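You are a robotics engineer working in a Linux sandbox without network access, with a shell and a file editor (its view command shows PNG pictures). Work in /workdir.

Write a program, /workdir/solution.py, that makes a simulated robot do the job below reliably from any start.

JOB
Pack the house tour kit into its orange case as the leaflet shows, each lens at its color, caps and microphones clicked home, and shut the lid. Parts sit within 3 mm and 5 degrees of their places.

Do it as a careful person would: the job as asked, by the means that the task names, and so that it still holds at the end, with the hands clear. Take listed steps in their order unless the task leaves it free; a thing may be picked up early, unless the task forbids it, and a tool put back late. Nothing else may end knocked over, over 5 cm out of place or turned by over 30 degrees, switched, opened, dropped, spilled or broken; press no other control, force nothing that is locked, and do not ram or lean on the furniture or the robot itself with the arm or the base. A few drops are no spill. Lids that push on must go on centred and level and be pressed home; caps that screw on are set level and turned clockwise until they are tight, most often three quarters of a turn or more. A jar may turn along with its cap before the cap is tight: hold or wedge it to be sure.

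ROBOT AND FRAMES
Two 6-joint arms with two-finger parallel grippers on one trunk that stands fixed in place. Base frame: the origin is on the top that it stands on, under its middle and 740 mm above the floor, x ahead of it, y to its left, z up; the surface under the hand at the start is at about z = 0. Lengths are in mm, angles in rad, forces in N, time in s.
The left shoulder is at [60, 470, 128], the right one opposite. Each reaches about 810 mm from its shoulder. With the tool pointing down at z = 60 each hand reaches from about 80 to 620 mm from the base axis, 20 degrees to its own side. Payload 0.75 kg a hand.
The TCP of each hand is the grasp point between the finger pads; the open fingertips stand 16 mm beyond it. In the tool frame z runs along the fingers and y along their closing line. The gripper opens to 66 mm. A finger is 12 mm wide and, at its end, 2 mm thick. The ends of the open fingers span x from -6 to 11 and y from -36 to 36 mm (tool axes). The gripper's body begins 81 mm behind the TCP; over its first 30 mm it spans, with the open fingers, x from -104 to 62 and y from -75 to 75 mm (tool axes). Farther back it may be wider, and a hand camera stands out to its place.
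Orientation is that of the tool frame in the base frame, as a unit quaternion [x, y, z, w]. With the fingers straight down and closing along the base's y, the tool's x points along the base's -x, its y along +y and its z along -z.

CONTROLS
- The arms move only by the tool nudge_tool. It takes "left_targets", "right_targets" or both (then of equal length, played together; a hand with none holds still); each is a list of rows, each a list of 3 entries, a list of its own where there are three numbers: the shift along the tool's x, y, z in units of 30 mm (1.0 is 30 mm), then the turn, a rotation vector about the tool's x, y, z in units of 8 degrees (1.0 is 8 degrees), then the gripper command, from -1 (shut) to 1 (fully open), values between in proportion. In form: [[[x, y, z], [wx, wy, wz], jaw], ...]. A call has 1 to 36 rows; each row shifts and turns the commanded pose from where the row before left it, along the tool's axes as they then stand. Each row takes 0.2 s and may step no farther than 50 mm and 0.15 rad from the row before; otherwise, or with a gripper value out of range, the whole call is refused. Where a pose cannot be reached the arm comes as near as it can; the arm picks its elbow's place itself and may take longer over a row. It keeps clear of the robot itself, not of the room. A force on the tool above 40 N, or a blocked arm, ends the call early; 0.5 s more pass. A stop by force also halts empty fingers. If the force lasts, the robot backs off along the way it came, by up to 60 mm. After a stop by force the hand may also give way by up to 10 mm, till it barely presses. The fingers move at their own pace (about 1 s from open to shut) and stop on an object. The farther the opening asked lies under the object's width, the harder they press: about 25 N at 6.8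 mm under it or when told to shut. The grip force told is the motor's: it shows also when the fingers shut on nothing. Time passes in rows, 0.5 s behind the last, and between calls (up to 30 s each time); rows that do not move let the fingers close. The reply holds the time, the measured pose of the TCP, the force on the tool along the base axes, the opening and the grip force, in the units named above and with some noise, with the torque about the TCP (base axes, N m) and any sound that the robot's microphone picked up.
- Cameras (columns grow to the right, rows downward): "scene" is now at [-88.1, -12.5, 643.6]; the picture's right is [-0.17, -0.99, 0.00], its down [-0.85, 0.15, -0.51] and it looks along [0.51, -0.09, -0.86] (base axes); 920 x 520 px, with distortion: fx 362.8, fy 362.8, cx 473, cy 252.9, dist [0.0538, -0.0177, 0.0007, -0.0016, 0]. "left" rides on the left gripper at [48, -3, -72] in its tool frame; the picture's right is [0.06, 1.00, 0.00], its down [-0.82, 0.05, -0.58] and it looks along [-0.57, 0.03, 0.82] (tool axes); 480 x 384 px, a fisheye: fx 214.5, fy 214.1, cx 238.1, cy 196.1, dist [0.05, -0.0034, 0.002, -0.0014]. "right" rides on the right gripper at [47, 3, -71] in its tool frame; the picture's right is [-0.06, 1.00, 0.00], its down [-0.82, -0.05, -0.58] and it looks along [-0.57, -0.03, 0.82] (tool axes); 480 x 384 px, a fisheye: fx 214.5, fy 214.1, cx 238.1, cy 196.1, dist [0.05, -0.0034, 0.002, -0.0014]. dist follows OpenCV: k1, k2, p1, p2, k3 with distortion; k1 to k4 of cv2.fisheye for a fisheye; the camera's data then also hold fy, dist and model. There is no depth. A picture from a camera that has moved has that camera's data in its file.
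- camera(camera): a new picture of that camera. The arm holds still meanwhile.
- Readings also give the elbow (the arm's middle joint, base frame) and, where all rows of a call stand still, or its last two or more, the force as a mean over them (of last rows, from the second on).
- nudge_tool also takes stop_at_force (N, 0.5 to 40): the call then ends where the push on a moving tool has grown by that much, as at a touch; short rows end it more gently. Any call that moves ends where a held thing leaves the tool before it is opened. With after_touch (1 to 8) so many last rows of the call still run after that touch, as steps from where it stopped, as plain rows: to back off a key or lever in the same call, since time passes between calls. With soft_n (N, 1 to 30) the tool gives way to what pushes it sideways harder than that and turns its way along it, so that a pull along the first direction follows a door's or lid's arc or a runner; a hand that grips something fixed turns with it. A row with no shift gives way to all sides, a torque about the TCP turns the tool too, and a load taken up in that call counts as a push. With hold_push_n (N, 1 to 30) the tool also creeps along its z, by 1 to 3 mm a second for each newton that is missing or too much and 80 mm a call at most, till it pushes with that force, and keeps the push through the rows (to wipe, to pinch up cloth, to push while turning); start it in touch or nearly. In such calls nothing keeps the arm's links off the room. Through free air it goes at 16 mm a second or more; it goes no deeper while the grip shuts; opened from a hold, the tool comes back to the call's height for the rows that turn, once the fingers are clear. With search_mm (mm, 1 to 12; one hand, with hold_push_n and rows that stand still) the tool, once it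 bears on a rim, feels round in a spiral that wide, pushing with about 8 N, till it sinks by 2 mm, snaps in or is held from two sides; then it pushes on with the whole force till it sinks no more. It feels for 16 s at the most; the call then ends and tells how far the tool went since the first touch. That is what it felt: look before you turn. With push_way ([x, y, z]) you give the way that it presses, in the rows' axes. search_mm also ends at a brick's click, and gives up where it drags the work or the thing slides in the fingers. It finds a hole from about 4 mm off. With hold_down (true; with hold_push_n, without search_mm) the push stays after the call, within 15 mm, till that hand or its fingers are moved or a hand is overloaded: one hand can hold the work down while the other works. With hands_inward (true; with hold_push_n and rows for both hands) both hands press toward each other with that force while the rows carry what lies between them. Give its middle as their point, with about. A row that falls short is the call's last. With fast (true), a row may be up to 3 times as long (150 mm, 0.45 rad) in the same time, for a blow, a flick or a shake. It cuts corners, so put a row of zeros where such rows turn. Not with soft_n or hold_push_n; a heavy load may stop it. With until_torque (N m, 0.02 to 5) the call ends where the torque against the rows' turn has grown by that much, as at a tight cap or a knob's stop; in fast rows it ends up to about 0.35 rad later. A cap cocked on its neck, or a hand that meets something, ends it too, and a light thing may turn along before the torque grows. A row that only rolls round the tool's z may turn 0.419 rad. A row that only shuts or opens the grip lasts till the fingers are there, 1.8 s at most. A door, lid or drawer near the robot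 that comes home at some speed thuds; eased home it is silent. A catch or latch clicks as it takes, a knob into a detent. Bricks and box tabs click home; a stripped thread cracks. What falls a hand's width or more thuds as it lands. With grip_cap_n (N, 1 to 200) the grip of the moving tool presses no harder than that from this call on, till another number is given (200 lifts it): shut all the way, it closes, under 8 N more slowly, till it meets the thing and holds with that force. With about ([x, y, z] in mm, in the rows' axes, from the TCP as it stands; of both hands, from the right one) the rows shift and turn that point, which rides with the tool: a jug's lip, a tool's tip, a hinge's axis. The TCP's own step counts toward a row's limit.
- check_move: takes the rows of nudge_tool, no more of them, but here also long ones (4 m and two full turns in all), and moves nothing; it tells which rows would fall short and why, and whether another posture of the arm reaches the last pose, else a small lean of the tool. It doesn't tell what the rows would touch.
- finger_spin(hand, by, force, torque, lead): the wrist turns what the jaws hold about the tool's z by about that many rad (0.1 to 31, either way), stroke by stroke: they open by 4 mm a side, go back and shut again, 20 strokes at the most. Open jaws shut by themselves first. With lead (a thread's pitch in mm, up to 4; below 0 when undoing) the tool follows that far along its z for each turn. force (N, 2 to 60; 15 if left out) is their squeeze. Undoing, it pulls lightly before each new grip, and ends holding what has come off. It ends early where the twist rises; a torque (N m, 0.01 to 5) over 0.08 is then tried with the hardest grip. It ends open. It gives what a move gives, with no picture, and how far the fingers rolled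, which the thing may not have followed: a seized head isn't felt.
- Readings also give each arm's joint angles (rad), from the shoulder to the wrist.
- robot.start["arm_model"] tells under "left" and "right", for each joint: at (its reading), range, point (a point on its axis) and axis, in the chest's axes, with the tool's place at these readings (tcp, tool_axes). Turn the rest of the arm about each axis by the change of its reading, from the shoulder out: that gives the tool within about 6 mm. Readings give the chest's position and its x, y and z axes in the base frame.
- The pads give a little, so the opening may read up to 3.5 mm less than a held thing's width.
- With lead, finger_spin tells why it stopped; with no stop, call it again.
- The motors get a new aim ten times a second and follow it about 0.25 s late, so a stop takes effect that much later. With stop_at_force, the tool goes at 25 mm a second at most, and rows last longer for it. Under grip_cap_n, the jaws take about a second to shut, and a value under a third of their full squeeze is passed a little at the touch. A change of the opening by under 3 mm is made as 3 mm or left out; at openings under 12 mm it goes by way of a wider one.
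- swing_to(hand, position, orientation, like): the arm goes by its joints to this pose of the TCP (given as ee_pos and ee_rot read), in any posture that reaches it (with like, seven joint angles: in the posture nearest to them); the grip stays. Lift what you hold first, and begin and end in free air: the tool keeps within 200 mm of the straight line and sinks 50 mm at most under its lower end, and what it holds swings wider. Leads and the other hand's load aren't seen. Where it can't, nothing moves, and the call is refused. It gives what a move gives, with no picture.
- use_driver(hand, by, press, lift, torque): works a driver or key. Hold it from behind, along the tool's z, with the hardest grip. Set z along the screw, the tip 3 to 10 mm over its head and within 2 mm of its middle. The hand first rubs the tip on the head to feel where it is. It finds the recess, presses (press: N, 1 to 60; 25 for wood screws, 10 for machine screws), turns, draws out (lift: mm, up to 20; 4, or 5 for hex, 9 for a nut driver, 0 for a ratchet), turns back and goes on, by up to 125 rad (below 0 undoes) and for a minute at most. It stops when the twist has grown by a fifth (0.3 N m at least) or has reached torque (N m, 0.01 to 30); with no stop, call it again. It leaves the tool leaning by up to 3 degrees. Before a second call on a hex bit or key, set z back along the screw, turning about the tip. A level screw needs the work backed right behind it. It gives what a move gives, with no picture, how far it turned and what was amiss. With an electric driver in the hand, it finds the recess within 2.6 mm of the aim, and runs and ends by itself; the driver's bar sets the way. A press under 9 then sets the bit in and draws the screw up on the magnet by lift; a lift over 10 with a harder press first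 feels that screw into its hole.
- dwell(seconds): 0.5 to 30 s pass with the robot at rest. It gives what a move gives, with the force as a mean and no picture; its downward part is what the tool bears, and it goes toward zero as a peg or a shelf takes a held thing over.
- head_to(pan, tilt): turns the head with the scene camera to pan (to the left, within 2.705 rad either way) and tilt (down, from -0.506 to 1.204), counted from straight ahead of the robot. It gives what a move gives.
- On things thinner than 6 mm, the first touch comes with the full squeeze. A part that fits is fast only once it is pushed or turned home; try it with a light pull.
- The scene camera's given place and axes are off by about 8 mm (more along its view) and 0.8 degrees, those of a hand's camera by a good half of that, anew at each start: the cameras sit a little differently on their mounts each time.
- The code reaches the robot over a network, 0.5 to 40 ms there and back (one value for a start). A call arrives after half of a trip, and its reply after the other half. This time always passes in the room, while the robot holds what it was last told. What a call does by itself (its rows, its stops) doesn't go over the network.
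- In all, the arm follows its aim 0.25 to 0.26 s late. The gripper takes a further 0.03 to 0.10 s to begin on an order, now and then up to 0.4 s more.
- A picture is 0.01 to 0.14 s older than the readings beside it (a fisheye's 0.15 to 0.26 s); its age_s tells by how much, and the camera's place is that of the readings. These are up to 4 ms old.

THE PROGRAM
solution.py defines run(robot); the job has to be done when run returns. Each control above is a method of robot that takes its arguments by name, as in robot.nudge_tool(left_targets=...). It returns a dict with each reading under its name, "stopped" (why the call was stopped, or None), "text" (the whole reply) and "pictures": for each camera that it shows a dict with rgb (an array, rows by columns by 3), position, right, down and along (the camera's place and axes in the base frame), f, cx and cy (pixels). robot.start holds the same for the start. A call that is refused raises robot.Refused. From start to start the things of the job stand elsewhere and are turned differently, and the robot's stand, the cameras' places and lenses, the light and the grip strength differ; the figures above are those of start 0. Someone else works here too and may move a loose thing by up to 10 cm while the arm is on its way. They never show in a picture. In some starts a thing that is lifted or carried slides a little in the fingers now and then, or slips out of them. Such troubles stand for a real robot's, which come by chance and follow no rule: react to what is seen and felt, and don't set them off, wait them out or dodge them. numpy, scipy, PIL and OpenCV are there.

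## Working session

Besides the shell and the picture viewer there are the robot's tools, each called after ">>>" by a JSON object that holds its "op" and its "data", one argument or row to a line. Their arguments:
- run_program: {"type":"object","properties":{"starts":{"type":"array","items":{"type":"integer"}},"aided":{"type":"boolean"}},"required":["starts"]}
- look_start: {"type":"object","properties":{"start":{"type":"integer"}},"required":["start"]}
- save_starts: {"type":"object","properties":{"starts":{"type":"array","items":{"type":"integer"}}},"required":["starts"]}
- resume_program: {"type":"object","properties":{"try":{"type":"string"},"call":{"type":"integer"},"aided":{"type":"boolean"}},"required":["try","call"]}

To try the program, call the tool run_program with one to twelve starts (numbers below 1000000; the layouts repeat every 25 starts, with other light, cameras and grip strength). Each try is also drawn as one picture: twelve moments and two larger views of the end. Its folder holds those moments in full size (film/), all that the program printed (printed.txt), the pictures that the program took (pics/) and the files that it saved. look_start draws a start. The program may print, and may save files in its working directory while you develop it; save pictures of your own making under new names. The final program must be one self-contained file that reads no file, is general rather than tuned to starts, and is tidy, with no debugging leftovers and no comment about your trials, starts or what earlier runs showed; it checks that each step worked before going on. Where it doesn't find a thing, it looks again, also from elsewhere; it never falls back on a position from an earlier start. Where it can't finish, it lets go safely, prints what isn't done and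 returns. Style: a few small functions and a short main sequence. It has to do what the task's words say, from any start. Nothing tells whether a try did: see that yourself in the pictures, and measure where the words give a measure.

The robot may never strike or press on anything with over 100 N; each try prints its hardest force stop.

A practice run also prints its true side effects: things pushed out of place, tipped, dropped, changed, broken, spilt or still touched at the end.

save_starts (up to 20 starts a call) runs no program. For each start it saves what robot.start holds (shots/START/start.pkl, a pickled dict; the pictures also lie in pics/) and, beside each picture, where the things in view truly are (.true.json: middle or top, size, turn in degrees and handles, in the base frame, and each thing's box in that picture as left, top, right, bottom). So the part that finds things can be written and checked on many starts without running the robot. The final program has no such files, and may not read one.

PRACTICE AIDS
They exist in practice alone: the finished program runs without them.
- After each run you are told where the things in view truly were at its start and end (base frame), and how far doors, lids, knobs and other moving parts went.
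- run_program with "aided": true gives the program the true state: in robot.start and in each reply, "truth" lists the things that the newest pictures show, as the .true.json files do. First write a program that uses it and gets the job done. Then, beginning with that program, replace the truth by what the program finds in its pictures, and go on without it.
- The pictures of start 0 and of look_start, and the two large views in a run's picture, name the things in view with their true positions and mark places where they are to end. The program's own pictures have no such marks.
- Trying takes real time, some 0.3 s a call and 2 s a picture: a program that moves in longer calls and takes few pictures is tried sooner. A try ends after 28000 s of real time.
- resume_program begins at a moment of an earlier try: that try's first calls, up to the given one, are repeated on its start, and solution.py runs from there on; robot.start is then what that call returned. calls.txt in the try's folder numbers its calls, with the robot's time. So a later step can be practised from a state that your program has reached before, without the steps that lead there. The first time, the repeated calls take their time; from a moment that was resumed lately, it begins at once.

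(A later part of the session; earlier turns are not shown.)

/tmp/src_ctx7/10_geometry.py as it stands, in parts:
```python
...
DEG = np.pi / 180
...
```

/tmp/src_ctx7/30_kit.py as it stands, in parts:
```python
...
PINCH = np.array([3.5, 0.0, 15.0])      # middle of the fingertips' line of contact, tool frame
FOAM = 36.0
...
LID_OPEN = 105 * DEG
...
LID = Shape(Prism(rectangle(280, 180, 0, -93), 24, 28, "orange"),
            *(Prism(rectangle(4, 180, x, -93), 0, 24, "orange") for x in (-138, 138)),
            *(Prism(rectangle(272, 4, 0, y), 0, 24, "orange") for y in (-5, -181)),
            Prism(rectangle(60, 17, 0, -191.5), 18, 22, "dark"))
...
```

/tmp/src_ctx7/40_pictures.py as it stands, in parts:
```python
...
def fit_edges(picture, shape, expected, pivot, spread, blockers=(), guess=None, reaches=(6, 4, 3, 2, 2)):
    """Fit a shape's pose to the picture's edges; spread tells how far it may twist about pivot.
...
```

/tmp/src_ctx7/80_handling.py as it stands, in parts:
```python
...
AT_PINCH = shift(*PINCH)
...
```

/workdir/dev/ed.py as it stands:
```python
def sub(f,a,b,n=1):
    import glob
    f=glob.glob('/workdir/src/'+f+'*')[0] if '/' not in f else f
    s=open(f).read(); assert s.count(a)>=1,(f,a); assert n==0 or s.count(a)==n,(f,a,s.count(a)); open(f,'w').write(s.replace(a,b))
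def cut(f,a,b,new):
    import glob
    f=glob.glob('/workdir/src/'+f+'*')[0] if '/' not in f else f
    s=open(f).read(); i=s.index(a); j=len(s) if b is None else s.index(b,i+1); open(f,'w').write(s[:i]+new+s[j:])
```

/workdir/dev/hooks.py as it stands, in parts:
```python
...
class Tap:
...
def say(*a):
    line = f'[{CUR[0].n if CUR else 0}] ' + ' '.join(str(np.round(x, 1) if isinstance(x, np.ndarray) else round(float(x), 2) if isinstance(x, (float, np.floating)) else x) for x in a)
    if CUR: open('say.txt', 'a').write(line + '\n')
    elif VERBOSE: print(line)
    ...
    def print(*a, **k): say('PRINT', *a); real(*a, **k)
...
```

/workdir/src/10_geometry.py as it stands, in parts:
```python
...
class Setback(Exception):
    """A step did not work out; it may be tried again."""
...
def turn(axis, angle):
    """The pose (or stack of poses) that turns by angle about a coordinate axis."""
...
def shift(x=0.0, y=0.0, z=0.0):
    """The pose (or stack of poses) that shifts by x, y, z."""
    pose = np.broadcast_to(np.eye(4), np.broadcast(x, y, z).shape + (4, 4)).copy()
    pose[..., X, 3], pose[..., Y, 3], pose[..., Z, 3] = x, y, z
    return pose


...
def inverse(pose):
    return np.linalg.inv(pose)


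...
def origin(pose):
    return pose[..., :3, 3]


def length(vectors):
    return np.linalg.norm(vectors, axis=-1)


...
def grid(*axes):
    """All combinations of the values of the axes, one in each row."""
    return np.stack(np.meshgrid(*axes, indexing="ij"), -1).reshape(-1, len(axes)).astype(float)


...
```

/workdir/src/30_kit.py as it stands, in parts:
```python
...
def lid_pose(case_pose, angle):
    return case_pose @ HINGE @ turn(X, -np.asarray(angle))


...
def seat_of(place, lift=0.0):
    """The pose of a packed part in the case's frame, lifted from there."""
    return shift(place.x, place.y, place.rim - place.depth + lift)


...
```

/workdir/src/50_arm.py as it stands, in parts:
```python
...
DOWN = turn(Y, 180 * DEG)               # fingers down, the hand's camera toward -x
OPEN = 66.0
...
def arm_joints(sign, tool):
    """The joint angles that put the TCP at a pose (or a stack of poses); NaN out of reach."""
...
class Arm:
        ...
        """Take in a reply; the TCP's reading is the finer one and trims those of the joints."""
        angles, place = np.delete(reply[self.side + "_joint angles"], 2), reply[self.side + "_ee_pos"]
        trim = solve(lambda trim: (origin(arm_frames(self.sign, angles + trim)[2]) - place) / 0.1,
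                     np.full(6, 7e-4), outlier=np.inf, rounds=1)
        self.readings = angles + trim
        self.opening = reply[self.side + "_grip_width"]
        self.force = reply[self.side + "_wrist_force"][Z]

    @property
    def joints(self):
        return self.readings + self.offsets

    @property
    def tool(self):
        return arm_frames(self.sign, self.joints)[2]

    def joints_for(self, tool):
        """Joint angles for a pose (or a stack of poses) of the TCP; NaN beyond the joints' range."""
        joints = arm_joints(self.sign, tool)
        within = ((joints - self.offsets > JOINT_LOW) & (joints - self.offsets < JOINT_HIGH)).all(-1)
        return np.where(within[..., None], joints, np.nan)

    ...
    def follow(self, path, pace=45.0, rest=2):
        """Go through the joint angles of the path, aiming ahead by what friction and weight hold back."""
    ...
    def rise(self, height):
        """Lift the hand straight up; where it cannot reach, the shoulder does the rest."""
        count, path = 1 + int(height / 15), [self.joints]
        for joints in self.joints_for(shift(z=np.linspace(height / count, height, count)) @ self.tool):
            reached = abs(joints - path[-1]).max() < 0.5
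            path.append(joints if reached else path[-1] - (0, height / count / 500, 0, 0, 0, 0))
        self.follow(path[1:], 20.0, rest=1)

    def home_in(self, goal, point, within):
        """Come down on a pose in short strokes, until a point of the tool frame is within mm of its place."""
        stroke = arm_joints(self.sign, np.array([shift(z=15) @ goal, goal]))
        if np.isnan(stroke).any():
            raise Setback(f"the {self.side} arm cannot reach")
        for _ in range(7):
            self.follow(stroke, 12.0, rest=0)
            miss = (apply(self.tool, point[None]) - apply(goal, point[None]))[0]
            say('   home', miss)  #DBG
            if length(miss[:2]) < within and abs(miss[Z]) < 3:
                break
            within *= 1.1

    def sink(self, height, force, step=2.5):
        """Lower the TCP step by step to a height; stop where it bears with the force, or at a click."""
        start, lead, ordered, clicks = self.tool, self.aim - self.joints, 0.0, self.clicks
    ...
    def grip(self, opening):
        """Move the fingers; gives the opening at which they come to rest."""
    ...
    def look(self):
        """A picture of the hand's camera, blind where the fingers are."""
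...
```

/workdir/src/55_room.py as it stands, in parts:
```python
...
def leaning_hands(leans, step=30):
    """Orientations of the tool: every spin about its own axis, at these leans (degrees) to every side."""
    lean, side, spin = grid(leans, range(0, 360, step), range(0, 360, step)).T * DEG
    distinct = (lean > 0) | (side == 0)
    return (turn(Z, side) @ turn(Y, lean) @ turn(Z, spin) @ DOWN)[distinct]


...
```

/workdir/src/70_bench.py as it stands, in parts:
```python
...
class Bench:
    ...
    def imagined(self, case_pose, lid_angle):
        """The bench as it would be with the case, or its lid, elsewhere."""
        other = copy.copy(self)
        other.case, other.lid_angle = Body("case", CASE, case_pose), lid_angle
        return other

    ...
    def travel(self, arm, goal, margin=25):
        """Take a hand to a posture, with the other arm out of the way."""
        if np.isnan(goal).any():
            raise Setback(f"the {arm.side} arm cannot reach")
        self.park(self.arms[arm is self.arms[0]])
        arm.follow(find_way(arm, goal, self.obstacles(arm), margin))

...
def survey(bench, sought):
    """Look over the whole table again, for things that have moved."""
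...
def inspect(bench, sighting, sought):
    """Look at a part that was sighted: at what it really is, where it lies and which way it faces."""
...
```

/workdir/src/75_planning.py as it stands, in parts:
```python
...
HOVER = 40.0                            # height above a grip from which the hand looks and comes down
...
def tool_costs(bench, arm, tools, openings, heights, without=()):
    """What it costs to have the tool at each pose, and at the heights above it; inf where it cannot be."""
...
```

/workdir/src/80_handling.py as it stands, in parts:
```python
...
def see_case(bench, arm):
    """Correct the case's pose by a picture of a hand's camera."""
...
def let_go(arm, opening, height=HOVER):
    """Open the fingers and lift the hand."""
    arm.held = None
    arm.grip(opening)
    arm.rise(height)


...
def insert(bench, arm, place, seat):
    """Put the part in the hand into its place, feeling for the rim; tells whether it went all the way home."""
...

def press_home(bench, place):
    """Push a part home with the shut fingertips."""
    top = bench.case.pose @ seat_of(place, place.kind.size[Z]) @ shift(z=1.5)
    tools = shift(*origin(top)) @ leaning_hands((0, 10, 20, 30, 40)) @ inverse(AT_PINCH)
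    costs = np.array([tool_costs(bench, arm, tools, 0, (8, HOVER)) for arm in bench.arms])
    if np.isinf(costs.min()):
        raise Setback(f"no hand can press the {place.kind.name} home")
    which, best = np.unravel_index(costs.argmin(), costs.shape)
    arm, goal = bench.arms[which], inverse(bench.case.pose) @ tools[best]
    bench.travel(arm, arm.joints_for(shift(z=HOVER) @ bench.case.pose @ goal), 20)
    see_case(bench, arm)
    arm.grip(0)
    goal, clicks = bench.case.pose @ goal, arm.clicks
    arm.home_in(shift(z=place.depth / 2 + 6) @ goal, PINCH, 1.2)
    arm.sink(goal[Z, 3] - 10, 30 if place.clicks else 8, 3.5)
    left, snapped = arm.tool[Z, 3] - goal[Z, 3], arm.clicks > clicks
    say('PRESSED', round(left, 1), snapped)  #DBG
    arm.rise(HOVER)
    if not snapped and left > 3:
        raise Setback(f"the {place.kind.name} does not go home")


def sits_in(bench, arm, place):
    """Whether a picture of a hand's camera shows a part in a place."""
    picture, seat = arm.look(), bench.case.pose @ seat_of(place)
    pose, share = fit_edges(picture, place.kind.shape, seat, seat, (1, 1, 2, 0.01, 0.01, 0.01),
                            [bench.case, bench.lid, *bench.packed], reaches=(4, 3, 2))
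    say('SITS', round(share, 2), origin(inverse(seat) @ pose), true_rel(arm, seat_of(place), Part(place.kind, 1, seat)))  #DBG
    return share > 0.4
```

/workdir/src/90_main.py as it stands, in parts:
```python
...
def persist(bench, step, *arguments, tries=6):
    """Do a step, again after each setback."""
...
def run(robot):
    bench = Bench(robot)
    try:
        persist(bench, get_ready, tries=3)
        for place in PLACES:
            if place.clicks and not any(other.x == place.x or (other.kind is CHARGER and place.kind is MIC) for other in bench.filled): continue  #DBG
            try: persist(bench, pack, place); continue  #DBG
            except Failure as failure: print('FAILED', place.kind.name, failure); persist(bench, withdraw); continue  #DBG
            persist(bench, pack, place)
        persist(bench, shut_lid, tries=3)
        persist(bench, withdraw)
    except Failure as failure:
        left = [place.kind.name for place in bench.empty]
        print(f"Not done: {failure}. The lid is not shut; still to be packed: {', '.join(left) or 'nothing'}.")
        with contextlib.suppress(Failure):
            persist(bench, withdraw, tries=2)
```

```bash
cd /workdir; cat build.py; cat dev/hooks.py; cat dev/log.sh dev/seg.sh
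```

```text
import sys,glob
s='\n\n'.join(open(f).read() for f in sorted(glob.glob('/workdir/src/*.py')))
if len(sys.argv)==1: s=''.join(l for l in s.splitlines(True) if '#DBG' not in l)
for f in sys.argv[1:]: s+='\n\n'+open('/workdir/dev/'+f+'.py').read()
open('/workdir/solution.py','w').write(s); compile(s,'solution.py','exec'); print(len(s.splitlines()),'lines')

# ---------------------------------------------------------------- dev hooks
import pickle, time, traceback, sys
np.set_printoptions(precision=2, suppress=True, linewidth=200)
LOG = []
class Tap:
    def __init__(s, robot):
        s.r = robot; s.start = robot.start; s.Refused = robot.Refused; s.n = 0; s.truth = robot.start.get('truth'); s.t = 0; s.last = None
    def __getattr__(s, name):
        f = getattr(s.r, name)
        def call(**k):
            t0 = time.time(); d = f(**k); s.n += 1; s.last = d
            if d.get('truth'): s.truth = d['truth']
            if name == 'camera' and k['camera'] == 'scene':
                shot = d['pictures']['scene']; LOG.append(dict(kind='scene', n=s.n, png=cv2.imencode('.png', np.asarray(shot['rgb']))[1], shot={k: v for k, v in shot.items() if k != 'rgb'}, truth=d.get('truth')))
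            if s.n % 100 == 0: dump()
            s.t = d.get('t', s.t)
            LOG.append(dict(kind='call', n=s.n, name=name, real=time.time() - t0, args={a: (len(b) if 'targets' in a else b) for a, b in k.items()}, reply={a: b for a, b in d.items() if a != 'pictures'}))
            return d
        return call
_look = Arm.look
def look(arm):
    p = _look(arm); shot = arm.robot.last['pictures'][arm.side]; p.n = arm.robot.n
    LOG.append(dict(kind='pic', n=p.n, png=cv2.imencode('.png', np.asarray(shot['rgb']))[1], side=arm.side, shot={k: v for k, v in shot.items() if k != 'rgb'}, pose=p.pose, tool=arm.tool, readings=arm.readings, offsets=arm.offsets, mount=arm.mount, opening=arm.opening, tag=sys._getframe(1).f_code.co_name, held=arm.held and arm.held.name, hold=arm.hold, grasp=arm.hold, state=state(), truth=arm.robot.last.get('truth')))
    return p
Arm.look = look
BENCH = []
_init = Bench.__init__
def _binit(b, robot): _init(b, robot); BENCH[:] = [b]
Bench.__init__ = _binit
def state():
    b = BENCH[0]; return dict(case=b.case.pose, leaflet=b.leaflet.pose, wall=b.wall.pose, lid=b.lid_angle, loose=[(p.name, p.quality, p.pose, p.checked) for p in b.loose], filled=[PLACES.index(p) for p in b.filled], scene=b.scene_camera)
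def dump(): pickle.dump(LOG, open('log.pkl', 'wb'))
def truth_pose(t):
    return shift(*t['centre'][:2]) @ turn(Z, t['yaw'] * DEG)
TKINDS = {'blue lens': BLUE_LENS, 'green lens': GREEN_LENS, 'red lens': RED_LENS, 'microphone charger': CHARGER, 'camera battery': BATTERY, 'video light': LIGHT, 'tour camera': CAMERA, 'folded tripod': TRIPOD, 'lens cap': CAP, 'clip microphone': MIC}
def part_pose(t):
    T = truth_pose(t); k = TKINDS[t['name']]; c = {'folded tripod': (14.5, 0, 0), 'tour camera': (0, -4.5, 0)}.get(t['name'], (0, 0, 0))
    if t['tilt'] > 45: return T @ turn(Z, 180 * DEG) @ k.rests[1]
    return T @ shift(-c[0], -c[1], t['foot_top_z'][0])
def from_truth(bench, things):
    bench.leaflet.pose = shift(400, 330) @ turn(Z, -90 * DEG); bench.doubt[:] = 0
    for i, t in enumerate(things):
        if t['name'] == 'orange kit case': bench.case.pose = truth_pose(t)
        elif t['name'] == 'leaflet': bench.leaflet.pose = truth_pose(t) @ shift(0, -96)
        elif t['name'] in TKINDS: bench.loose.append(Part(TKINDS[t['name']], 1, part_pose(t)))
def say(*a):
    line = f'[{CUR[0].n if CUR else 0}] ' + ' '.join(str(np.round(x, 1) if isinstance(x, np.ndarray) else round(float(x), 2) if isinstance(x, (float, np.floating)) else x) for x in a)
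    if CUR: open('say.txt', 'a').write(line + '\n')
    elif VERBOSE: print(line)
def true_err(part):
    T = [t for t in (CUR[0].truth if CUR and CUR[0].truth else []) if t['name'] in TKINDS]
    if not T: return ''
    t = min(T, key=lambda t: length(np.array(t['centre']) - part.centre)); d = part.centre - t['centre']; m = 360 / len(part.kind.spins); D = part.pose @ inverse(part_pose(t))
    return f"E{'' if TKINDS[t['name']] is part.kind else '!' + t['name']} {d[0]:.0f} {d[1]:.0f} {d[2]:.0f} y{0 if part.kind.round else (np.arctan2(D[1, 0], D[0, 0]) / DEG + m / 2) % m - m / 2:.0f}" + (' TILT' if D[2, 2] < .9 else '')
CUR = []; VERBOSE = 0
def rel(case_pose, pose, seat):
    D = inverse(case_pose) @ pose; return np.r_[origin(D) - origin(seat), untwist(D @ inverse(seat))[3:] / DEG]
def true_rel(arm, seat, part=None):
    part = part or arm.held; T = arm.robot.last.get('truth') or []; c = [t for t in T if t['name'] == 'orange kit case']; ps = [t for t in T if TKINDS.get(t['name']) is part.kind]
    if not c or not ps: return 'T?'
    C = truth_pose(c[0]); t = min(ps, key=lambda t: length(apply(inverse(C), np.array([t['centre']]))[0] - origin(seat) - (0, 0, 20)))
    d = apply(inverse(C), np.array([t['centre']]))[0] - apply(seat, part.kind.centre[None])[0]; m = 360 / len(part.kind.spins)
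    return f"T {d[0]:.1f} {d[1]:.1f} z{t['foot_top_z'][0] - seat[2, 3]:.1f} yaw {0 if part.kind.round else (t['yaw'] - c[0]['yaw'] + m / 2) % m - m / 2:.0f} tilt {t['tilt']}"
def extra(text): return ' | '.join(l for l in text.split('\n') if not l.startswith(('t:', 'left_', 'right_', 'chest', 'head', 'left joints', 'right joints')))
_send = Arm.send
def send(arm, rows, **o):
    aim = arm.aim.copy(); r = _send(arm, rows, **o); LOG.append(dict(kind='aim', n=arm.robot.n, side=arm.side, aim=aim, q=arm.readings.copy(), off=arm.offsets)); return r
Arm.send = send
_run = run
def run(robot):
    global print
    robot = Tap(robot); CUR.append(robot); t0 = time.time(); real = print
    def print(*a, **k): say('PRINT', *a); real(*a, **k)
    try: _run(robot)
    except Exception: say(traceback.format_exc()); real(traceback.format_exc()[-400:])
    real(robot.n, 'calls', round(robot.t), 's', round(time.time() - t0), 'real', round(time.process_time()), 'cpu'); dump()
#!/bin/bash
# log.sh RUN FROM TO [level]  : level 0 = main lines, 2 = all
f=$(ls -d /workdir/runs/$1*|head -1)/say.txt
awk -v a=$2 -v b=$3 -v l=${4:-0} '{n=substr($1,2)+0; if(n>=a&&n<=b){ s=$0; sub(/^\[[0-9]+\] /,"",s); match(s,/^ */); if(RLENGTH<=l){gsub(/ +/," ");gsub(/\[ /,"[");gsub(/\. /," ");gsub(/\.\]/,"]"); print substr($0,1,230)}}}' $f
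#!/bin/bash
# seg.sh RUN pattern nth before after level
n=$(grep "$2" /workdir/runs/$1*/say.txt | sed -n "${3:-1}p" | sed 's/^[^[]*\[\([0-9]*\)\].*/\1/'); /workdir/dev/log.sh $1 $((n-${4:-30})) $((n+${5:-0})) ${6:-0}
```

View /workdir/start0/pics/000_scene.png

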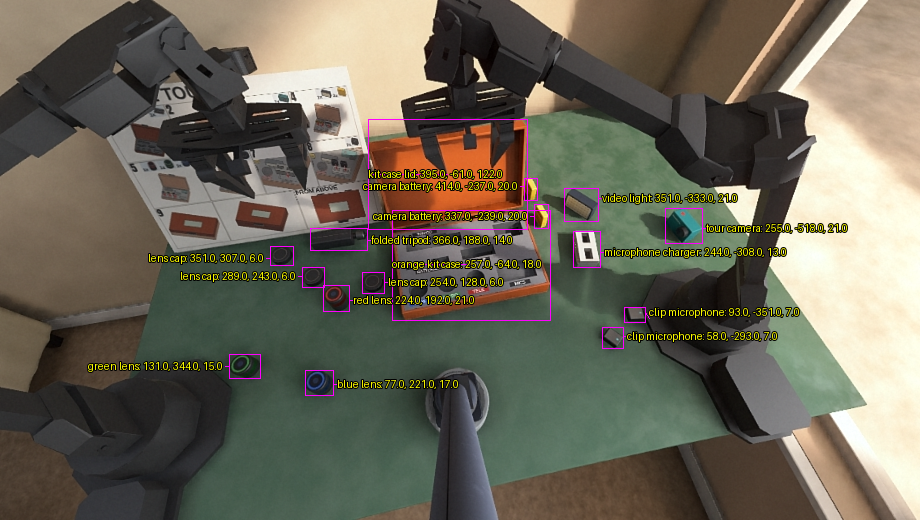

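```bash
cd /workdir && ls runs | tail -30; for d in runs/022*; do echo == $d; grep -n -A14 "lowest" $d/say.txt | cut -c1-150 | grep -v "home\|sink" | head -14; done 2>/dev/null | head -120
```

```text
019_start18
019_start6
019_start7
020_start18
020_start7
021_start13
021_start19
021_start3
021_start4
021_start7
022_start101
022_start102
022_start103
022_start104
022_start105
022_start106
022_start107
022_start108
022_start110
022_start111
022_start112
022_start113
023_start13
023_start19
023_start3
023_start4
023_start6
023_start7
024_start3
024_start7
== runs/022_start101
453:[448] lowest 3
454-[451] lid 0.49 [-1.   0.2  1.3]
459-[457] tab 59.8
460-[459] lid [-0.9 -0.4  0.3] 59.8
461-[460] lid [ 3.4 -0.5  4.8] 59.8
462-[461] lid [ 0.3 -0.8  0.7] 59.9
465-[464] HEARD heard: click
467-[464] lid end [   1.  -100.5   57.9] 59.9
== runs/022_start102
602:[617] lowest 3
603-[621] lid 0.65 [ 2.5  0.2 -7.5]
610-[629] tab 59.5
611-[631] lid [-1.9 -1.4  0.5] 59.8
612-[632] lid [ 0.6 -1.   0.8] 59.8
613-[633] lid [ 1.9 -0.5 -0.6] 59.8
616-[636] HEARD heard: click
== runs/022_start103
772:[776] lowest 3
773-[779] lid 0.72 [2.  0.5 0.1]
779-[786] tab 59.8
780-[788] lid [ 0.5  1.7 -1.1] 59.8
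781-[789] lid [ 0.4  3.  -0. ] 59.5
782-[790] lid [-0.1  2.2  2.7] 59.8
786-[794] HEARD heard: click
== runs/022_start104
635:[614] lowest 17
636-[617] lid 0.68 [ 1.1 -0.2  3.4]
643-[625] tab 59.5
644-[627] lid [3.3 1.6 0.5] 59.7
645-[628] lid [0.6 0.9 2.4] 59.7
646-[629] lid [-0.9  0.1 -1.3] 59.8
647-[629] lid end [ -0.2 -87.3 111.1] 59.8
648-[630] HEARD heard: click
== runs/022_start105
889:[910] lowest 3
890-[914] lid 0.69 [0.4 2.8 1.7]
896-[921] tab 59.7
897-[923] lid [ 1.2 -0.9  0.8] 59.7
898-[924] lid [ 0.4 -0.3  3.1] 59.7
899-[925] lid [-0.8  1.1  2.6] 59.7
902-[928] HEARD heard: click
== runs/022_start106
789:[755] lowest 3
790-[759] lid 0.83 [-0.9 -1.5 11.1]
794-[764] tab 59.6
795-[766] lid [0.2 3.1 2.1] 59.7
796-[767] lid [0.7 2.  3.5] 59.6
797-[768] HEARD heard: click
798-[768] lid [-2.1  0.6 -4. ] 59.8
799-[768] lid end [  -0.7 -101.8   62.4] 59.8
== runs/022_start107
897:[888] lowest 3
898-[891] lid 0.67 [-2.   0.6  1.3]
905-[898] tab 0.0
906-[901] PRINT Setback: the grip missed the lid's tab.
907-[903] sweep 0 7.54 45.0 15.0
908:[903] lowest 3
909-[906] lid 0.47 [ 2.5  3.4 -2.5]
916-[914] tab 59.8
917-[916] lid [2.  1.8 0.8] 59.8
918-[917] lid [2.6 2.2 2.6] 59.8
919-[918] lid [ 4.9  2.7 21.3] 59.6
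--
927:[926] lowest 3
928-[929] lid 0.72 [2.1 0.3 0.8]
== runs/022_start108
601:[593] lowest 3
602-[596] lid 0.76 [0.7 4.  3.4]
606-[601] tab 59.7
607-[603] lid [ 0.5 -0.3 -0.1] 59.7
608-[604] lid [ 2.8 -0.1  2. ] 59.7
609-[605] lid [1.7 0.7 1.4] 59.7
613-[609] HEARD heard: click
615-[609] lid end [ -0.9 -99.3  58. ] 59.7
== runs/022_start110
== runs/022_start111
630:[635] lowest 3
631-[639] lid 0.54 [0.2 1.5 1. ]
635-[644] tab 59.7
636-[646] lid [ 0.1 -0.3 -0.3] 59.7
637-[647] lid [ 2.7 -0.6  1.1] 59.7
638-[648] lid [1.  0.1 1.5] 59.7
641-[651] HEARD heard: click
643-[651] lid end [  0.  -99.4  61.3] 59.7
== runs/022_start112
947:[906] lowest 3
948-[909] lid 0.69 [ 1.3 -0.3 -0.5]
--
966:[929] lowest 3
967-[932] lid 0.84 [-0.4  0.6  4.8]
974-[940] tab 60.0
975-[942] lid [-0.1 -0.3  3.6] 59.7
976-[943] lid [-0.4 -0.   3.7] 59.7
977-[944] lid [-2.4  0.5 -1.7] 60.0
979-[946] HEARD heard: click | stops so far: 2, the hardest at 46 N
== runs/022_start113
1083:[1034] lowest 3
1084-[1037] lid 0.74 [1.7 1.9 1.3]
1088-[1042] tab 59.7
1089-[1044] lid [0.2 0.1 1.3] 59.7
1090-[1045] lid [ 0.4 -0.   1.4] 59.7
1091-[1046] lid [ 0.1 -0.  -1.4] 59.7
1093-[1048] HEARD heard: click | stops so far: 1, the hardest at 41 N
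1095-[1048] lid end [  -0.  -100.2   59.5] 59.7
```

```bash
cd /workdir && dev/log.sh 022_start107 885 940 3 | cut -c1-170; dev/log.sh 022_start112 905 930 3| cut -c1-170; ls runs/022_start107 runs/022_start107/film | head -40
```

```text
[885] sink 21.0 [1 0.3 -4.9] 25.6 stops so far: 1, the hardest at 41 N
[886] sink 24.5 [1 0.3 -5 ] 33.0 stops so far: 1, the hardest at 41 N
[886] PRESSED 9.4 False
[887] PRINT Setback: the microphone does not go home.
[887] PRINT FAILED microphone the microphone does not go home
[888] sweep 0 7.54 45.0 15.0
[888] lowest 3
[891] lid 0.67 [-2 0.6 1.3]
[892] home [1.9 -1.2 -0.4]
[893] home [0.8 -0.5 -1.1]
[894] sink 4.0 [-0.6 0.4 -0.6] 3.9 stops so far: 1, the hardest at 41 N
[895] sink 8.0 [-0.9 0.4 -0.6] 4.0 stops so far: 1, the hardest at 41 N
[896] sink 12.0 [-2.3 0.3 -1.8] 4.7 stops so far: 1, the hardest at 41 N
[897] sink 16.0 [-2 0.3 -2 ] 7.4 stops so far: 1, the hardest at 41 N
[898] tab 0.0
[901] PRINT Setback: the grip missed the lid's tab.
[903] sweep 0 7.54 45.0 15.0
[903] lowest 3
[906] lid 0.47 [2.5 3.4 -2.5]
[907] home [-1.3 1 -1.3]
[908] home [-2.2 -0.1 -3.9]
[909] home [-0.6 1 -5 ]
[910] home [-0.5 0.1 -0.7]
[911] sink 4.0 [-0.4 -0.2 -5.1] 1.5 stops so far: 1, the hardest at 41 N
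[912] sink 8.0 [-0.3 -0.3 -9.3] 0.1 stops so far: 1, the hardest at 41 N
[914] tab 59.8
[916] lid [2 1.8 0.8] 59.8
[917] lid [2.6 2.2 2.6] 59.8
[918] lid [4.9 2.7 21.3] 59.6
[919] sink 2.5 [0.4 -0.2 -3 ] -3.7 stops so far: 1, the hardest at 41 N
[920] sink 5.0 [0.8 -0 -3.9] -2.7 stops so far: 1, the hardest at 41 N
[921] sink 7.5 [0.5 -0.3 -4.4] 0.4 stops so far: 1, the hardest at 41 N
[922] sink 10.0 [0.6 -0.3 -4.8] 1.5 stops so far: 1, the hardest at 41 N
[923] sink 12.5 [0.7 -0.8 -7.2] 2.4 stops so far: 1, the hardest at 41 N
[924] PRINT Setback: the left arm was stopped: stopped in row 1 (left hand): the force on the tool passed its limit at 42 N (the readings are from after the stop); the co
[926] sweep 0 2.26 0.0 0.0
[926] lowest 3
[929] lid 0.72 [2.1 0.3 0.8]
[929] PRINT Setback: the left arm cannot reach.
[929] PRINT Not done: the left arm cannot reach The lid is not shut; still to be packed: nothing.
[905] examine 0.58 0.91 1.7 E 2 0 0 y-2
[905] PRINT Setback: the microphone is not where it was seen.
[905] PRINT FAILED microphone the microphone is not where it was seen
[906] sweep 1 7.79 30.0 0.0
[906] lowest 3
[909] lid 0.69 [1.3 -0.3 -0.5]
[910] home [-30.1 32.8 -28.1]
[911] home [-30 31.9 -26.4]
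[912] home [-23.4 25.8 -9 ]
[913] home [-18.2 20 -6.7]
[914] home [-13.1 15.8 -7.3]
[915] home [-12.4 13.8 -7.6]
[916] home [-10.9 11.9 -7.6]
[917] sink 2.3 [-0.1 -0.6 0.1] 0.9 stops so far: 2, the hardest at 46 N
[918] sink 4.6 [0.3 -0.5 -0 ] 2.2 stops so far: 2, the hardest at 46 N
[919] sink 6.9 [1.1 -0.7 -0.2] 2.6 stops so far: 2, the hardest at 46 N
[920] sink 8.9 [1.3 -0.7 -0.3] 5.1 stops so far: 2, the hardest at 46 N
[921] sink 10.9 [1.1 -1.5 -0.2] 5.0 stops so far: 2, the hardest at 46 N
[922] sink 13.1 [1 -1.1 -0.2] 5.8 stops so far: 2, the hardest at 46 N
[923] sink 15.2 [0.9 -1.3 -0.1] 7.0 stops so far: 2, the hardest at 46 N
[924] tab 0.0
[927] PRINT Setback: the grip missed the lid's tab.
[929] sweep 1 7.79 30.0 0.0
[929] lowest 3
runs/022_start107:
calls.txt
film
film.png
log.pkl
pics
printed.txt
say.txt
solution.py

runs/022_start107/film:
00_0s.png
01_35s.png
02_82s.png
03_145s.png
04_216s.png
05_314s.png
06_486s.png
07_667s.png
08_868s.png
09_1013s.png
10_1131s.png
11_1315s.png
```

```bash
cd /workdir && cat dev/ed.py && cat > src/85_lid.py <<'EOF'
# ---------------------------------------------------------------- the lid

TAB = shift(0, -194, 20)                # in the lid's frame; the fingers pinch it from both ends
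TAB_PIVOT = shift(3.5, 0, 11)           # the point of the tool frame that stays on the tab
LID_FRONT = (0, -70, FOAM + 28)         # where the shut lid is pressed, in the case's frame


def lid_sweep(bench, angles):
    """The arm and its tool's poses that best carry the tab through the lid's angles, its lean changing evenly."""
    leans = np.arange(-75, 76, 7.5) * DEG
    first, last, spin = grid(leans, leans, np.array([90, -90]) * DEG).T
    hands = bench.case.pose @ turn(X, np.linspace(first, last, len(angles))) @ turn(Z, spin) @ DOWN
    hands[..., :3, 3] = origin(lid_pose(bench.case.pose, angles) @ TAB)[:, None]
    tools, costs = hands @ inverse(TAB_PIVOT), np.zeros((2, len(spin)))
    for (angle, poses), (arm, cost) in itertools.product(zip(angles, tools), list(zip(bench.arms, costs))):
        heights, free = (0, 30) if angle in angles[[0, -1]] else (0,), np.isfinite(cost)
        then = bench.imagined(bench.case.pose, angle)
        cost[free] = np.maximum(cost[free], tool_costs(then, arm, poses[free], OPEN, heights))
    costs += 2 * abs(last - first + angles[-1] - angles[0])
    if np.isinf(costs.min()):
        return None
    which, best = np.unravel_index(costs.argmin(), costs.shape)
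    say('sweep', which, costs.min(), first[best] / DEG, last[best] / DEG)  #DBG
    return bench.arms[which], tools[:, best]


def pinch_tab(bench, arm, tool):
    """Pinch the open lid's tab with the tool at about this pose; gives how far off the tab was."""
    arm.grip(OPEN)
    bench.travel(arm, arm.joints_for(shift(z=30) @ tool))
    lid = bench.lid.pose
    seen, share = fit_edges(arm.look(), LID, lid, lid @ TAB, (4, 4, 4, 0.01, 0.01, 0.01), reaches=(8, 6, 4, 3, 2))
    off = (origin(seen @ TAB) - origin(lid @ TAB)) * (share > 0.35)
    say('lid', share, off)  #DBG
    arm.home_in(shift(*off + (0, 0, 10)) @ tool, origin(TAB_PIVOT), 1.5)
    arm.sink(tool[Z, 3] + off[Z], 6, 4.0)
    if arm.tool[Z, 3] > tool[Z, 3] + off[Z] + 5 or not 55 < arm.grip(0) < 62:
        let_go(arm, OPEN, 30)
        raise Setback("the grip missed the lid's tab")
    return off


def lower_lid(bench):
    """Ease the lid down by its tab, as far as a hand can follow it."""
    for lowest in (3, 10, 17, 25, 35, 50, 70):
        angles = np.linspace(LID_OPEN, lowest * DEG, 22)
        if sweep := lid_sweep(bench, angles):
            break
    else:
        raise Setback("no hand can swing the lid")
    arm, tools = sweep
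    say('lowest', lowest)  #DBG
    tools = shift(*np.outer(pinch_tab(bench, arm, tools[0]), angles / LID_OPEN)) @ tools
    clicks = arm.clicks
    try:
        for stretch in np.array_split(tools[1:], 3):
            arm.follow(arm_joints(arm.sign, stretch), 10.0, rest=1)
            say('lid', origin(arm.tool) - origin(stretch[-1]), arm.opening)  #DBG
        bench.lid_angle = 0.0
        if lowest == 3 and arm.clicks == clicks:
            arm.sink(tools[-1, Z, 3] - 22, 14)
        say('lid end', origin(inverse(bench.case.pose) @ arm.tool @ TAB_PIVOT), arm.opening)  #DBG
    finally:
        let_go(arm, OPEN, 30)


def shut_lid(bench, clicks):
    """Lower the lid if it stands open, and press it until one more than so many clicks have been heard."""
    survey(bench, None)
    if bench.lid_angle:
        lower_lid(bench)
    if bench.clicks == clicks:
        press(bench, LID_FRONT, 25)
    if bench.clicks == clicks:
        raise Setback("the lid does not click shut")
EOF
python3 - <<'EOF'
import sys; sys.path.insert(0,'dev')
from ed import *
import inspect; print(inspect.getsource(sub))
EOF
python3 - <<'EOF'
import pickle,glob,numpy as np
for f in sorted(glob.glob('/workdir/runs/022*/say.txt')):
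    print(f, [l.strip()[:60] for l in open(f) if '] case ' in l][:2])
EOF
```

```text
def sub(f,a,b,n=1):
    import glob
    f=glob.glob('/workdir/src/'+f+'*')[0] if '/' not in f else f
    s=open(f).read(); assert s.count(a)>=1,(f,a); assert n==0 or s.count(a)==n,(f,a,s.count(a)); open(f,'w').write(s.replace(a,b))
def cut(f,a,b,new):
    import glob
    f=glob.glob('/workdir/src/'+f+'*')[0] if '/' not in f else f
    s=open(f).read(); i=s.index(a); j=len(s) if b is None else s.index(b,i+1); open(f,'w').write(s[:i]+new+s[j:])
def sub(f,a,b,n=1):
    import glob
    f=glob.glob('/workdir/src/'+f+'*')[0] if '/' not in f else f
    s=open(f).read(); assert s.count(a)>=1,(f,a); assert n==0 or s.count(a)==n,(f,a,s.count(a)); open(f,'w').write(s.replace(a,b))

/workdir/runs/022_start101/say.txt ['[6] case 0.9 [332.1 -32.    0. ]']
/workdir/runs/022_start102/say.txt ['[6] case 0.93 [277.5  28.    0. ]']
/workdir/runs/022_start103/say.txt ['[6] case 0.91 [385.9  25.8   0. ]']
/workdir/runs/022_start104/say.txt ['[6] case 0.93 [208.1  37.2   0. ]']
/workdir/runs/022_start105/say.txt ['[6] case 0.93 [375.5  -0.4   0. ]']
/workdir/runs/022_start106/say.txt ['[6] case 0.9 [327.7  48.8   0. ]']
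/workdir/runs/022_start107/say.txt ['[6] case 0.91 [352.4  36.8   0. ]']
/workdir/runs/022_start108/say.txt ['[6] case 0.91 [347.7 -95.2   0. ]']
/workdir/runs/022_start110/say.txt ['[6] case 0.9 [334.7 -26.4   0. ]']
/workdir/runs/022_start111/say.txt ['[6] case 0.9 [354.9  62.    0. ]']
/workdir/runs/022_start112/say.txt ['[6] case 0.88 [299.3 -55.2   0. ]']
/workdir/runs/022_start113/say.txt ['[6] case 0.91 [246.7 -58.    0. ]']
```

```bash
cd /workdir && python3 - <<'EOF'
import sys; sys.path.insert(0,'dev')
from ed import *
sub('85',"""            arm.follow(arm_joints(arm.sign, stretch), 10.0, rest=1)
""","""            arm.follow(arm_joints(arm.sign, stretch), 10.0, rest=1)
            bench.lid_angle = 0.0       # from here on it falls shut if it is let go
""")
sub('85',"""        bench.lid_angle = 0.0
        if lowest""","""        if lowest""")
sub('85',"""    survey(bench, None)
""","")
sub('85',"press(bench, LID_FRONT, 25)","press(bench, shift(*LID_FRONT), 25, 14)")
cut('80',"def press_home","def sits_in",'''def press(bench, spot, force, start):
    """Press on a spot of the case's frame with the shut fingertips, from so high above it.

    Tells whether they came down to it, or something clicked.
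    """
    tools = shift(*origin(bench.case.pose @ spot)) @ leaning_hands((0, 10, 20, 30, 40)) @ inverse(AT_PINCH)
    costs = np.array([tool_costs(bench, arm, tools, 0, (8, HOVER)) for arm in bench.arms])
    if np.isinf(costs.min()):
        raise Setback("no hand can get at the spot to be pressed")
    which, best = np.unravel_index(costs.argmin(), costs.shape)
    arm, goal = bench.arms[which], inverse(bench.case.pose) @ tools[best]
    bench.travel(arm, arm.joints_for(shift(z=HOVER) @ bench.case.pose @ goal), 20)
    if bench.lid_angle:
        see_case(bench, arm)
    arm.grip(0)
    goal, clicks = bench.case.pose @ goal, arm.clicks
    arm.home_in(shift(z=start) @ goal, PINCH, 1.2)
    arm.sink(goal[Z, 3] - 10, force, 3.5)
    down = arm.clicks > clicks or arm.tool[Z, 3] < goal[Z, 3] + 4.5
    say('PRESSED', arm.tool[Z, 3] - goal[Z, 3], arm.clicks > clicks)  #DBG
    arm.rise(HOVER)
    return down


def press_home(bench, place):
    if not press(bench, seat_of(place, place.kind.size[Z]), 30 if place.clicks else 8, place.depth / 2 + 7):
        raise Setback(f"the {place.kind.name} does not go home")


''')
sub('70','''    @property
    def empty(self):''','''    @property
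    def clicks(self):
        return sum(arm.clicks for arm in self.arms)

    @property
    def empty(self):''')
sub('90',"persist(bench, shut_lid, tries=3)","persist(bench, shut_lid, bench.clicks, tries=4)")
sub('50','''            within *= 1.1
''','''            within *= 1.1
        if length(miss) > 8:
            raise Setback(f"the {self.side} arm does not get to its goal")
''')
EOF
python3 build.py hooks; cat dev/plantest.py
```

```text
2007 lines
exec(open('/workdir/dev/all.py').read())
def jitter(b,rng):
    for p in b.loose:
        others=Obstacles(b.bodies([p]),-np.inf); B=np.pad(p.shape.edges[::3,:3],((0,0),(0,1)))
        for _ in range(50):
            c=shift(*p.centre[:2]); T=shift(*rng.uniform(-70,70,2))@c@turn(Z,rng.uniform(0,6.3))@inverse(c)@p.pose; q=apply(T,p.kind.centre[None])[0][:2]
            if others.gaps(T[None],B).min()>14 and 108<length(q)<605 and q[0]>-40 and length(abs(q)-(0,470)-(60,0))>123 and abs(q[1])<480: p.pose=T; break
def test(n):
    b=bench_of(n%25); out=''; t0=time.time()
    if n>=25: jitter(b,np.random.default_rng(n))
    for a in b.arms: a.readings=PARKED.copy()
    for pl in PLACES:
        ps=[p for p in b.loose if p.kind is pl.kind]
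        if ps:
            p=ps[0]; o_=' '+p.name[:3]+str(p.centre[:2].round().astype(int))+':'; odd=False
            try:
                for k in range(5):
                    h=max(hardship(b,p),hardship(b,pl)); plan=roomier_spot(b,p,pl)
                    if plan:
                        d=untwist(inverse(b.case.pose)@plan[0][-1]); b.case.pose=plan[0][-1]; [setattr(a,'readings',PARKED.copy()) for a in b.arms]; plan[1].readings=plan[1].joints_for(shift(z=HOVER)@b.case.pose@plan[2]); o_+=f'SLIDE({d[0]:.0f},{d[1]:.0f},{d[5]/DEG:.0f} {plan[1].side[0]}{plan[3]:.0f} h{h:.0f}>{hardship(b,p):.0f},{hardship(b,pl):.0f})'; odd=True
                    elif h>11: o_+=f'h{h:.0f}'; odd=True
                    m=next_move(b,p,pl); end=b.case.pose@m.target if m.packs else m.target; a=m.arm; T=p.pose@m.grip
                    o_+=f'{a.side[0].upper()}{lean_of(T)/DEG:.0f}>{lean_of(end@m.grip)/DEG:.0f}'
                    if m.hover<HOVER: o_+=f'FETCH(roll {np.arcsin(abs(T[Z,Y]))/DEG:.0f} op {m.opening:.0f} room {b.obstacles(a).room(a,T[None],m.opening)[0]:.1f})'; odd=True
                    if k>2: odd=True
                    a.opening=m.opening
                    for T,held in ((shift(z=m.hover)@p.pose@m.grip,None),(shift(z=HOVER if not m.packs else pl.depth+30)@end@m.grip,p)):
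                        a.held=held; a.hold=inverse(m.grip); o=b.arms[a is b.arms[0]]; o.readings=PARKED.copy(); g=a.joints_for(T)
                        try: find_way(a,g,b.obstacles(a,[held]),20)
                        except Setback: o_+='(NOWAY)'; odd=True
                        a.readings=g
                    a.held=None; p.pose=end
                    if m.packs: break
                else: o_+='FAIL loops'
            except Setback as e: o_+='FAIL '+str(e); odd=True
            b.loose.remove(p); out+=o_*odd
        b.filled.append(pl)
    low=next((l for l in (3,10,17,25,35,50,70) if lid_sweep(b,np.linspace(LID_OPEN,l*DEG,22))),'FAIL')
    print(n,out,'' if low==3 else f'lid {low}',round(time.time()-t0),'s',flush=True)
if __name__=='__main__':
    import multiprocessing; cv2.setNumThreads(1)
    with multiprocessing.Pool(2) as P: P.map(test,eval(sys.argv[1]),1)
```

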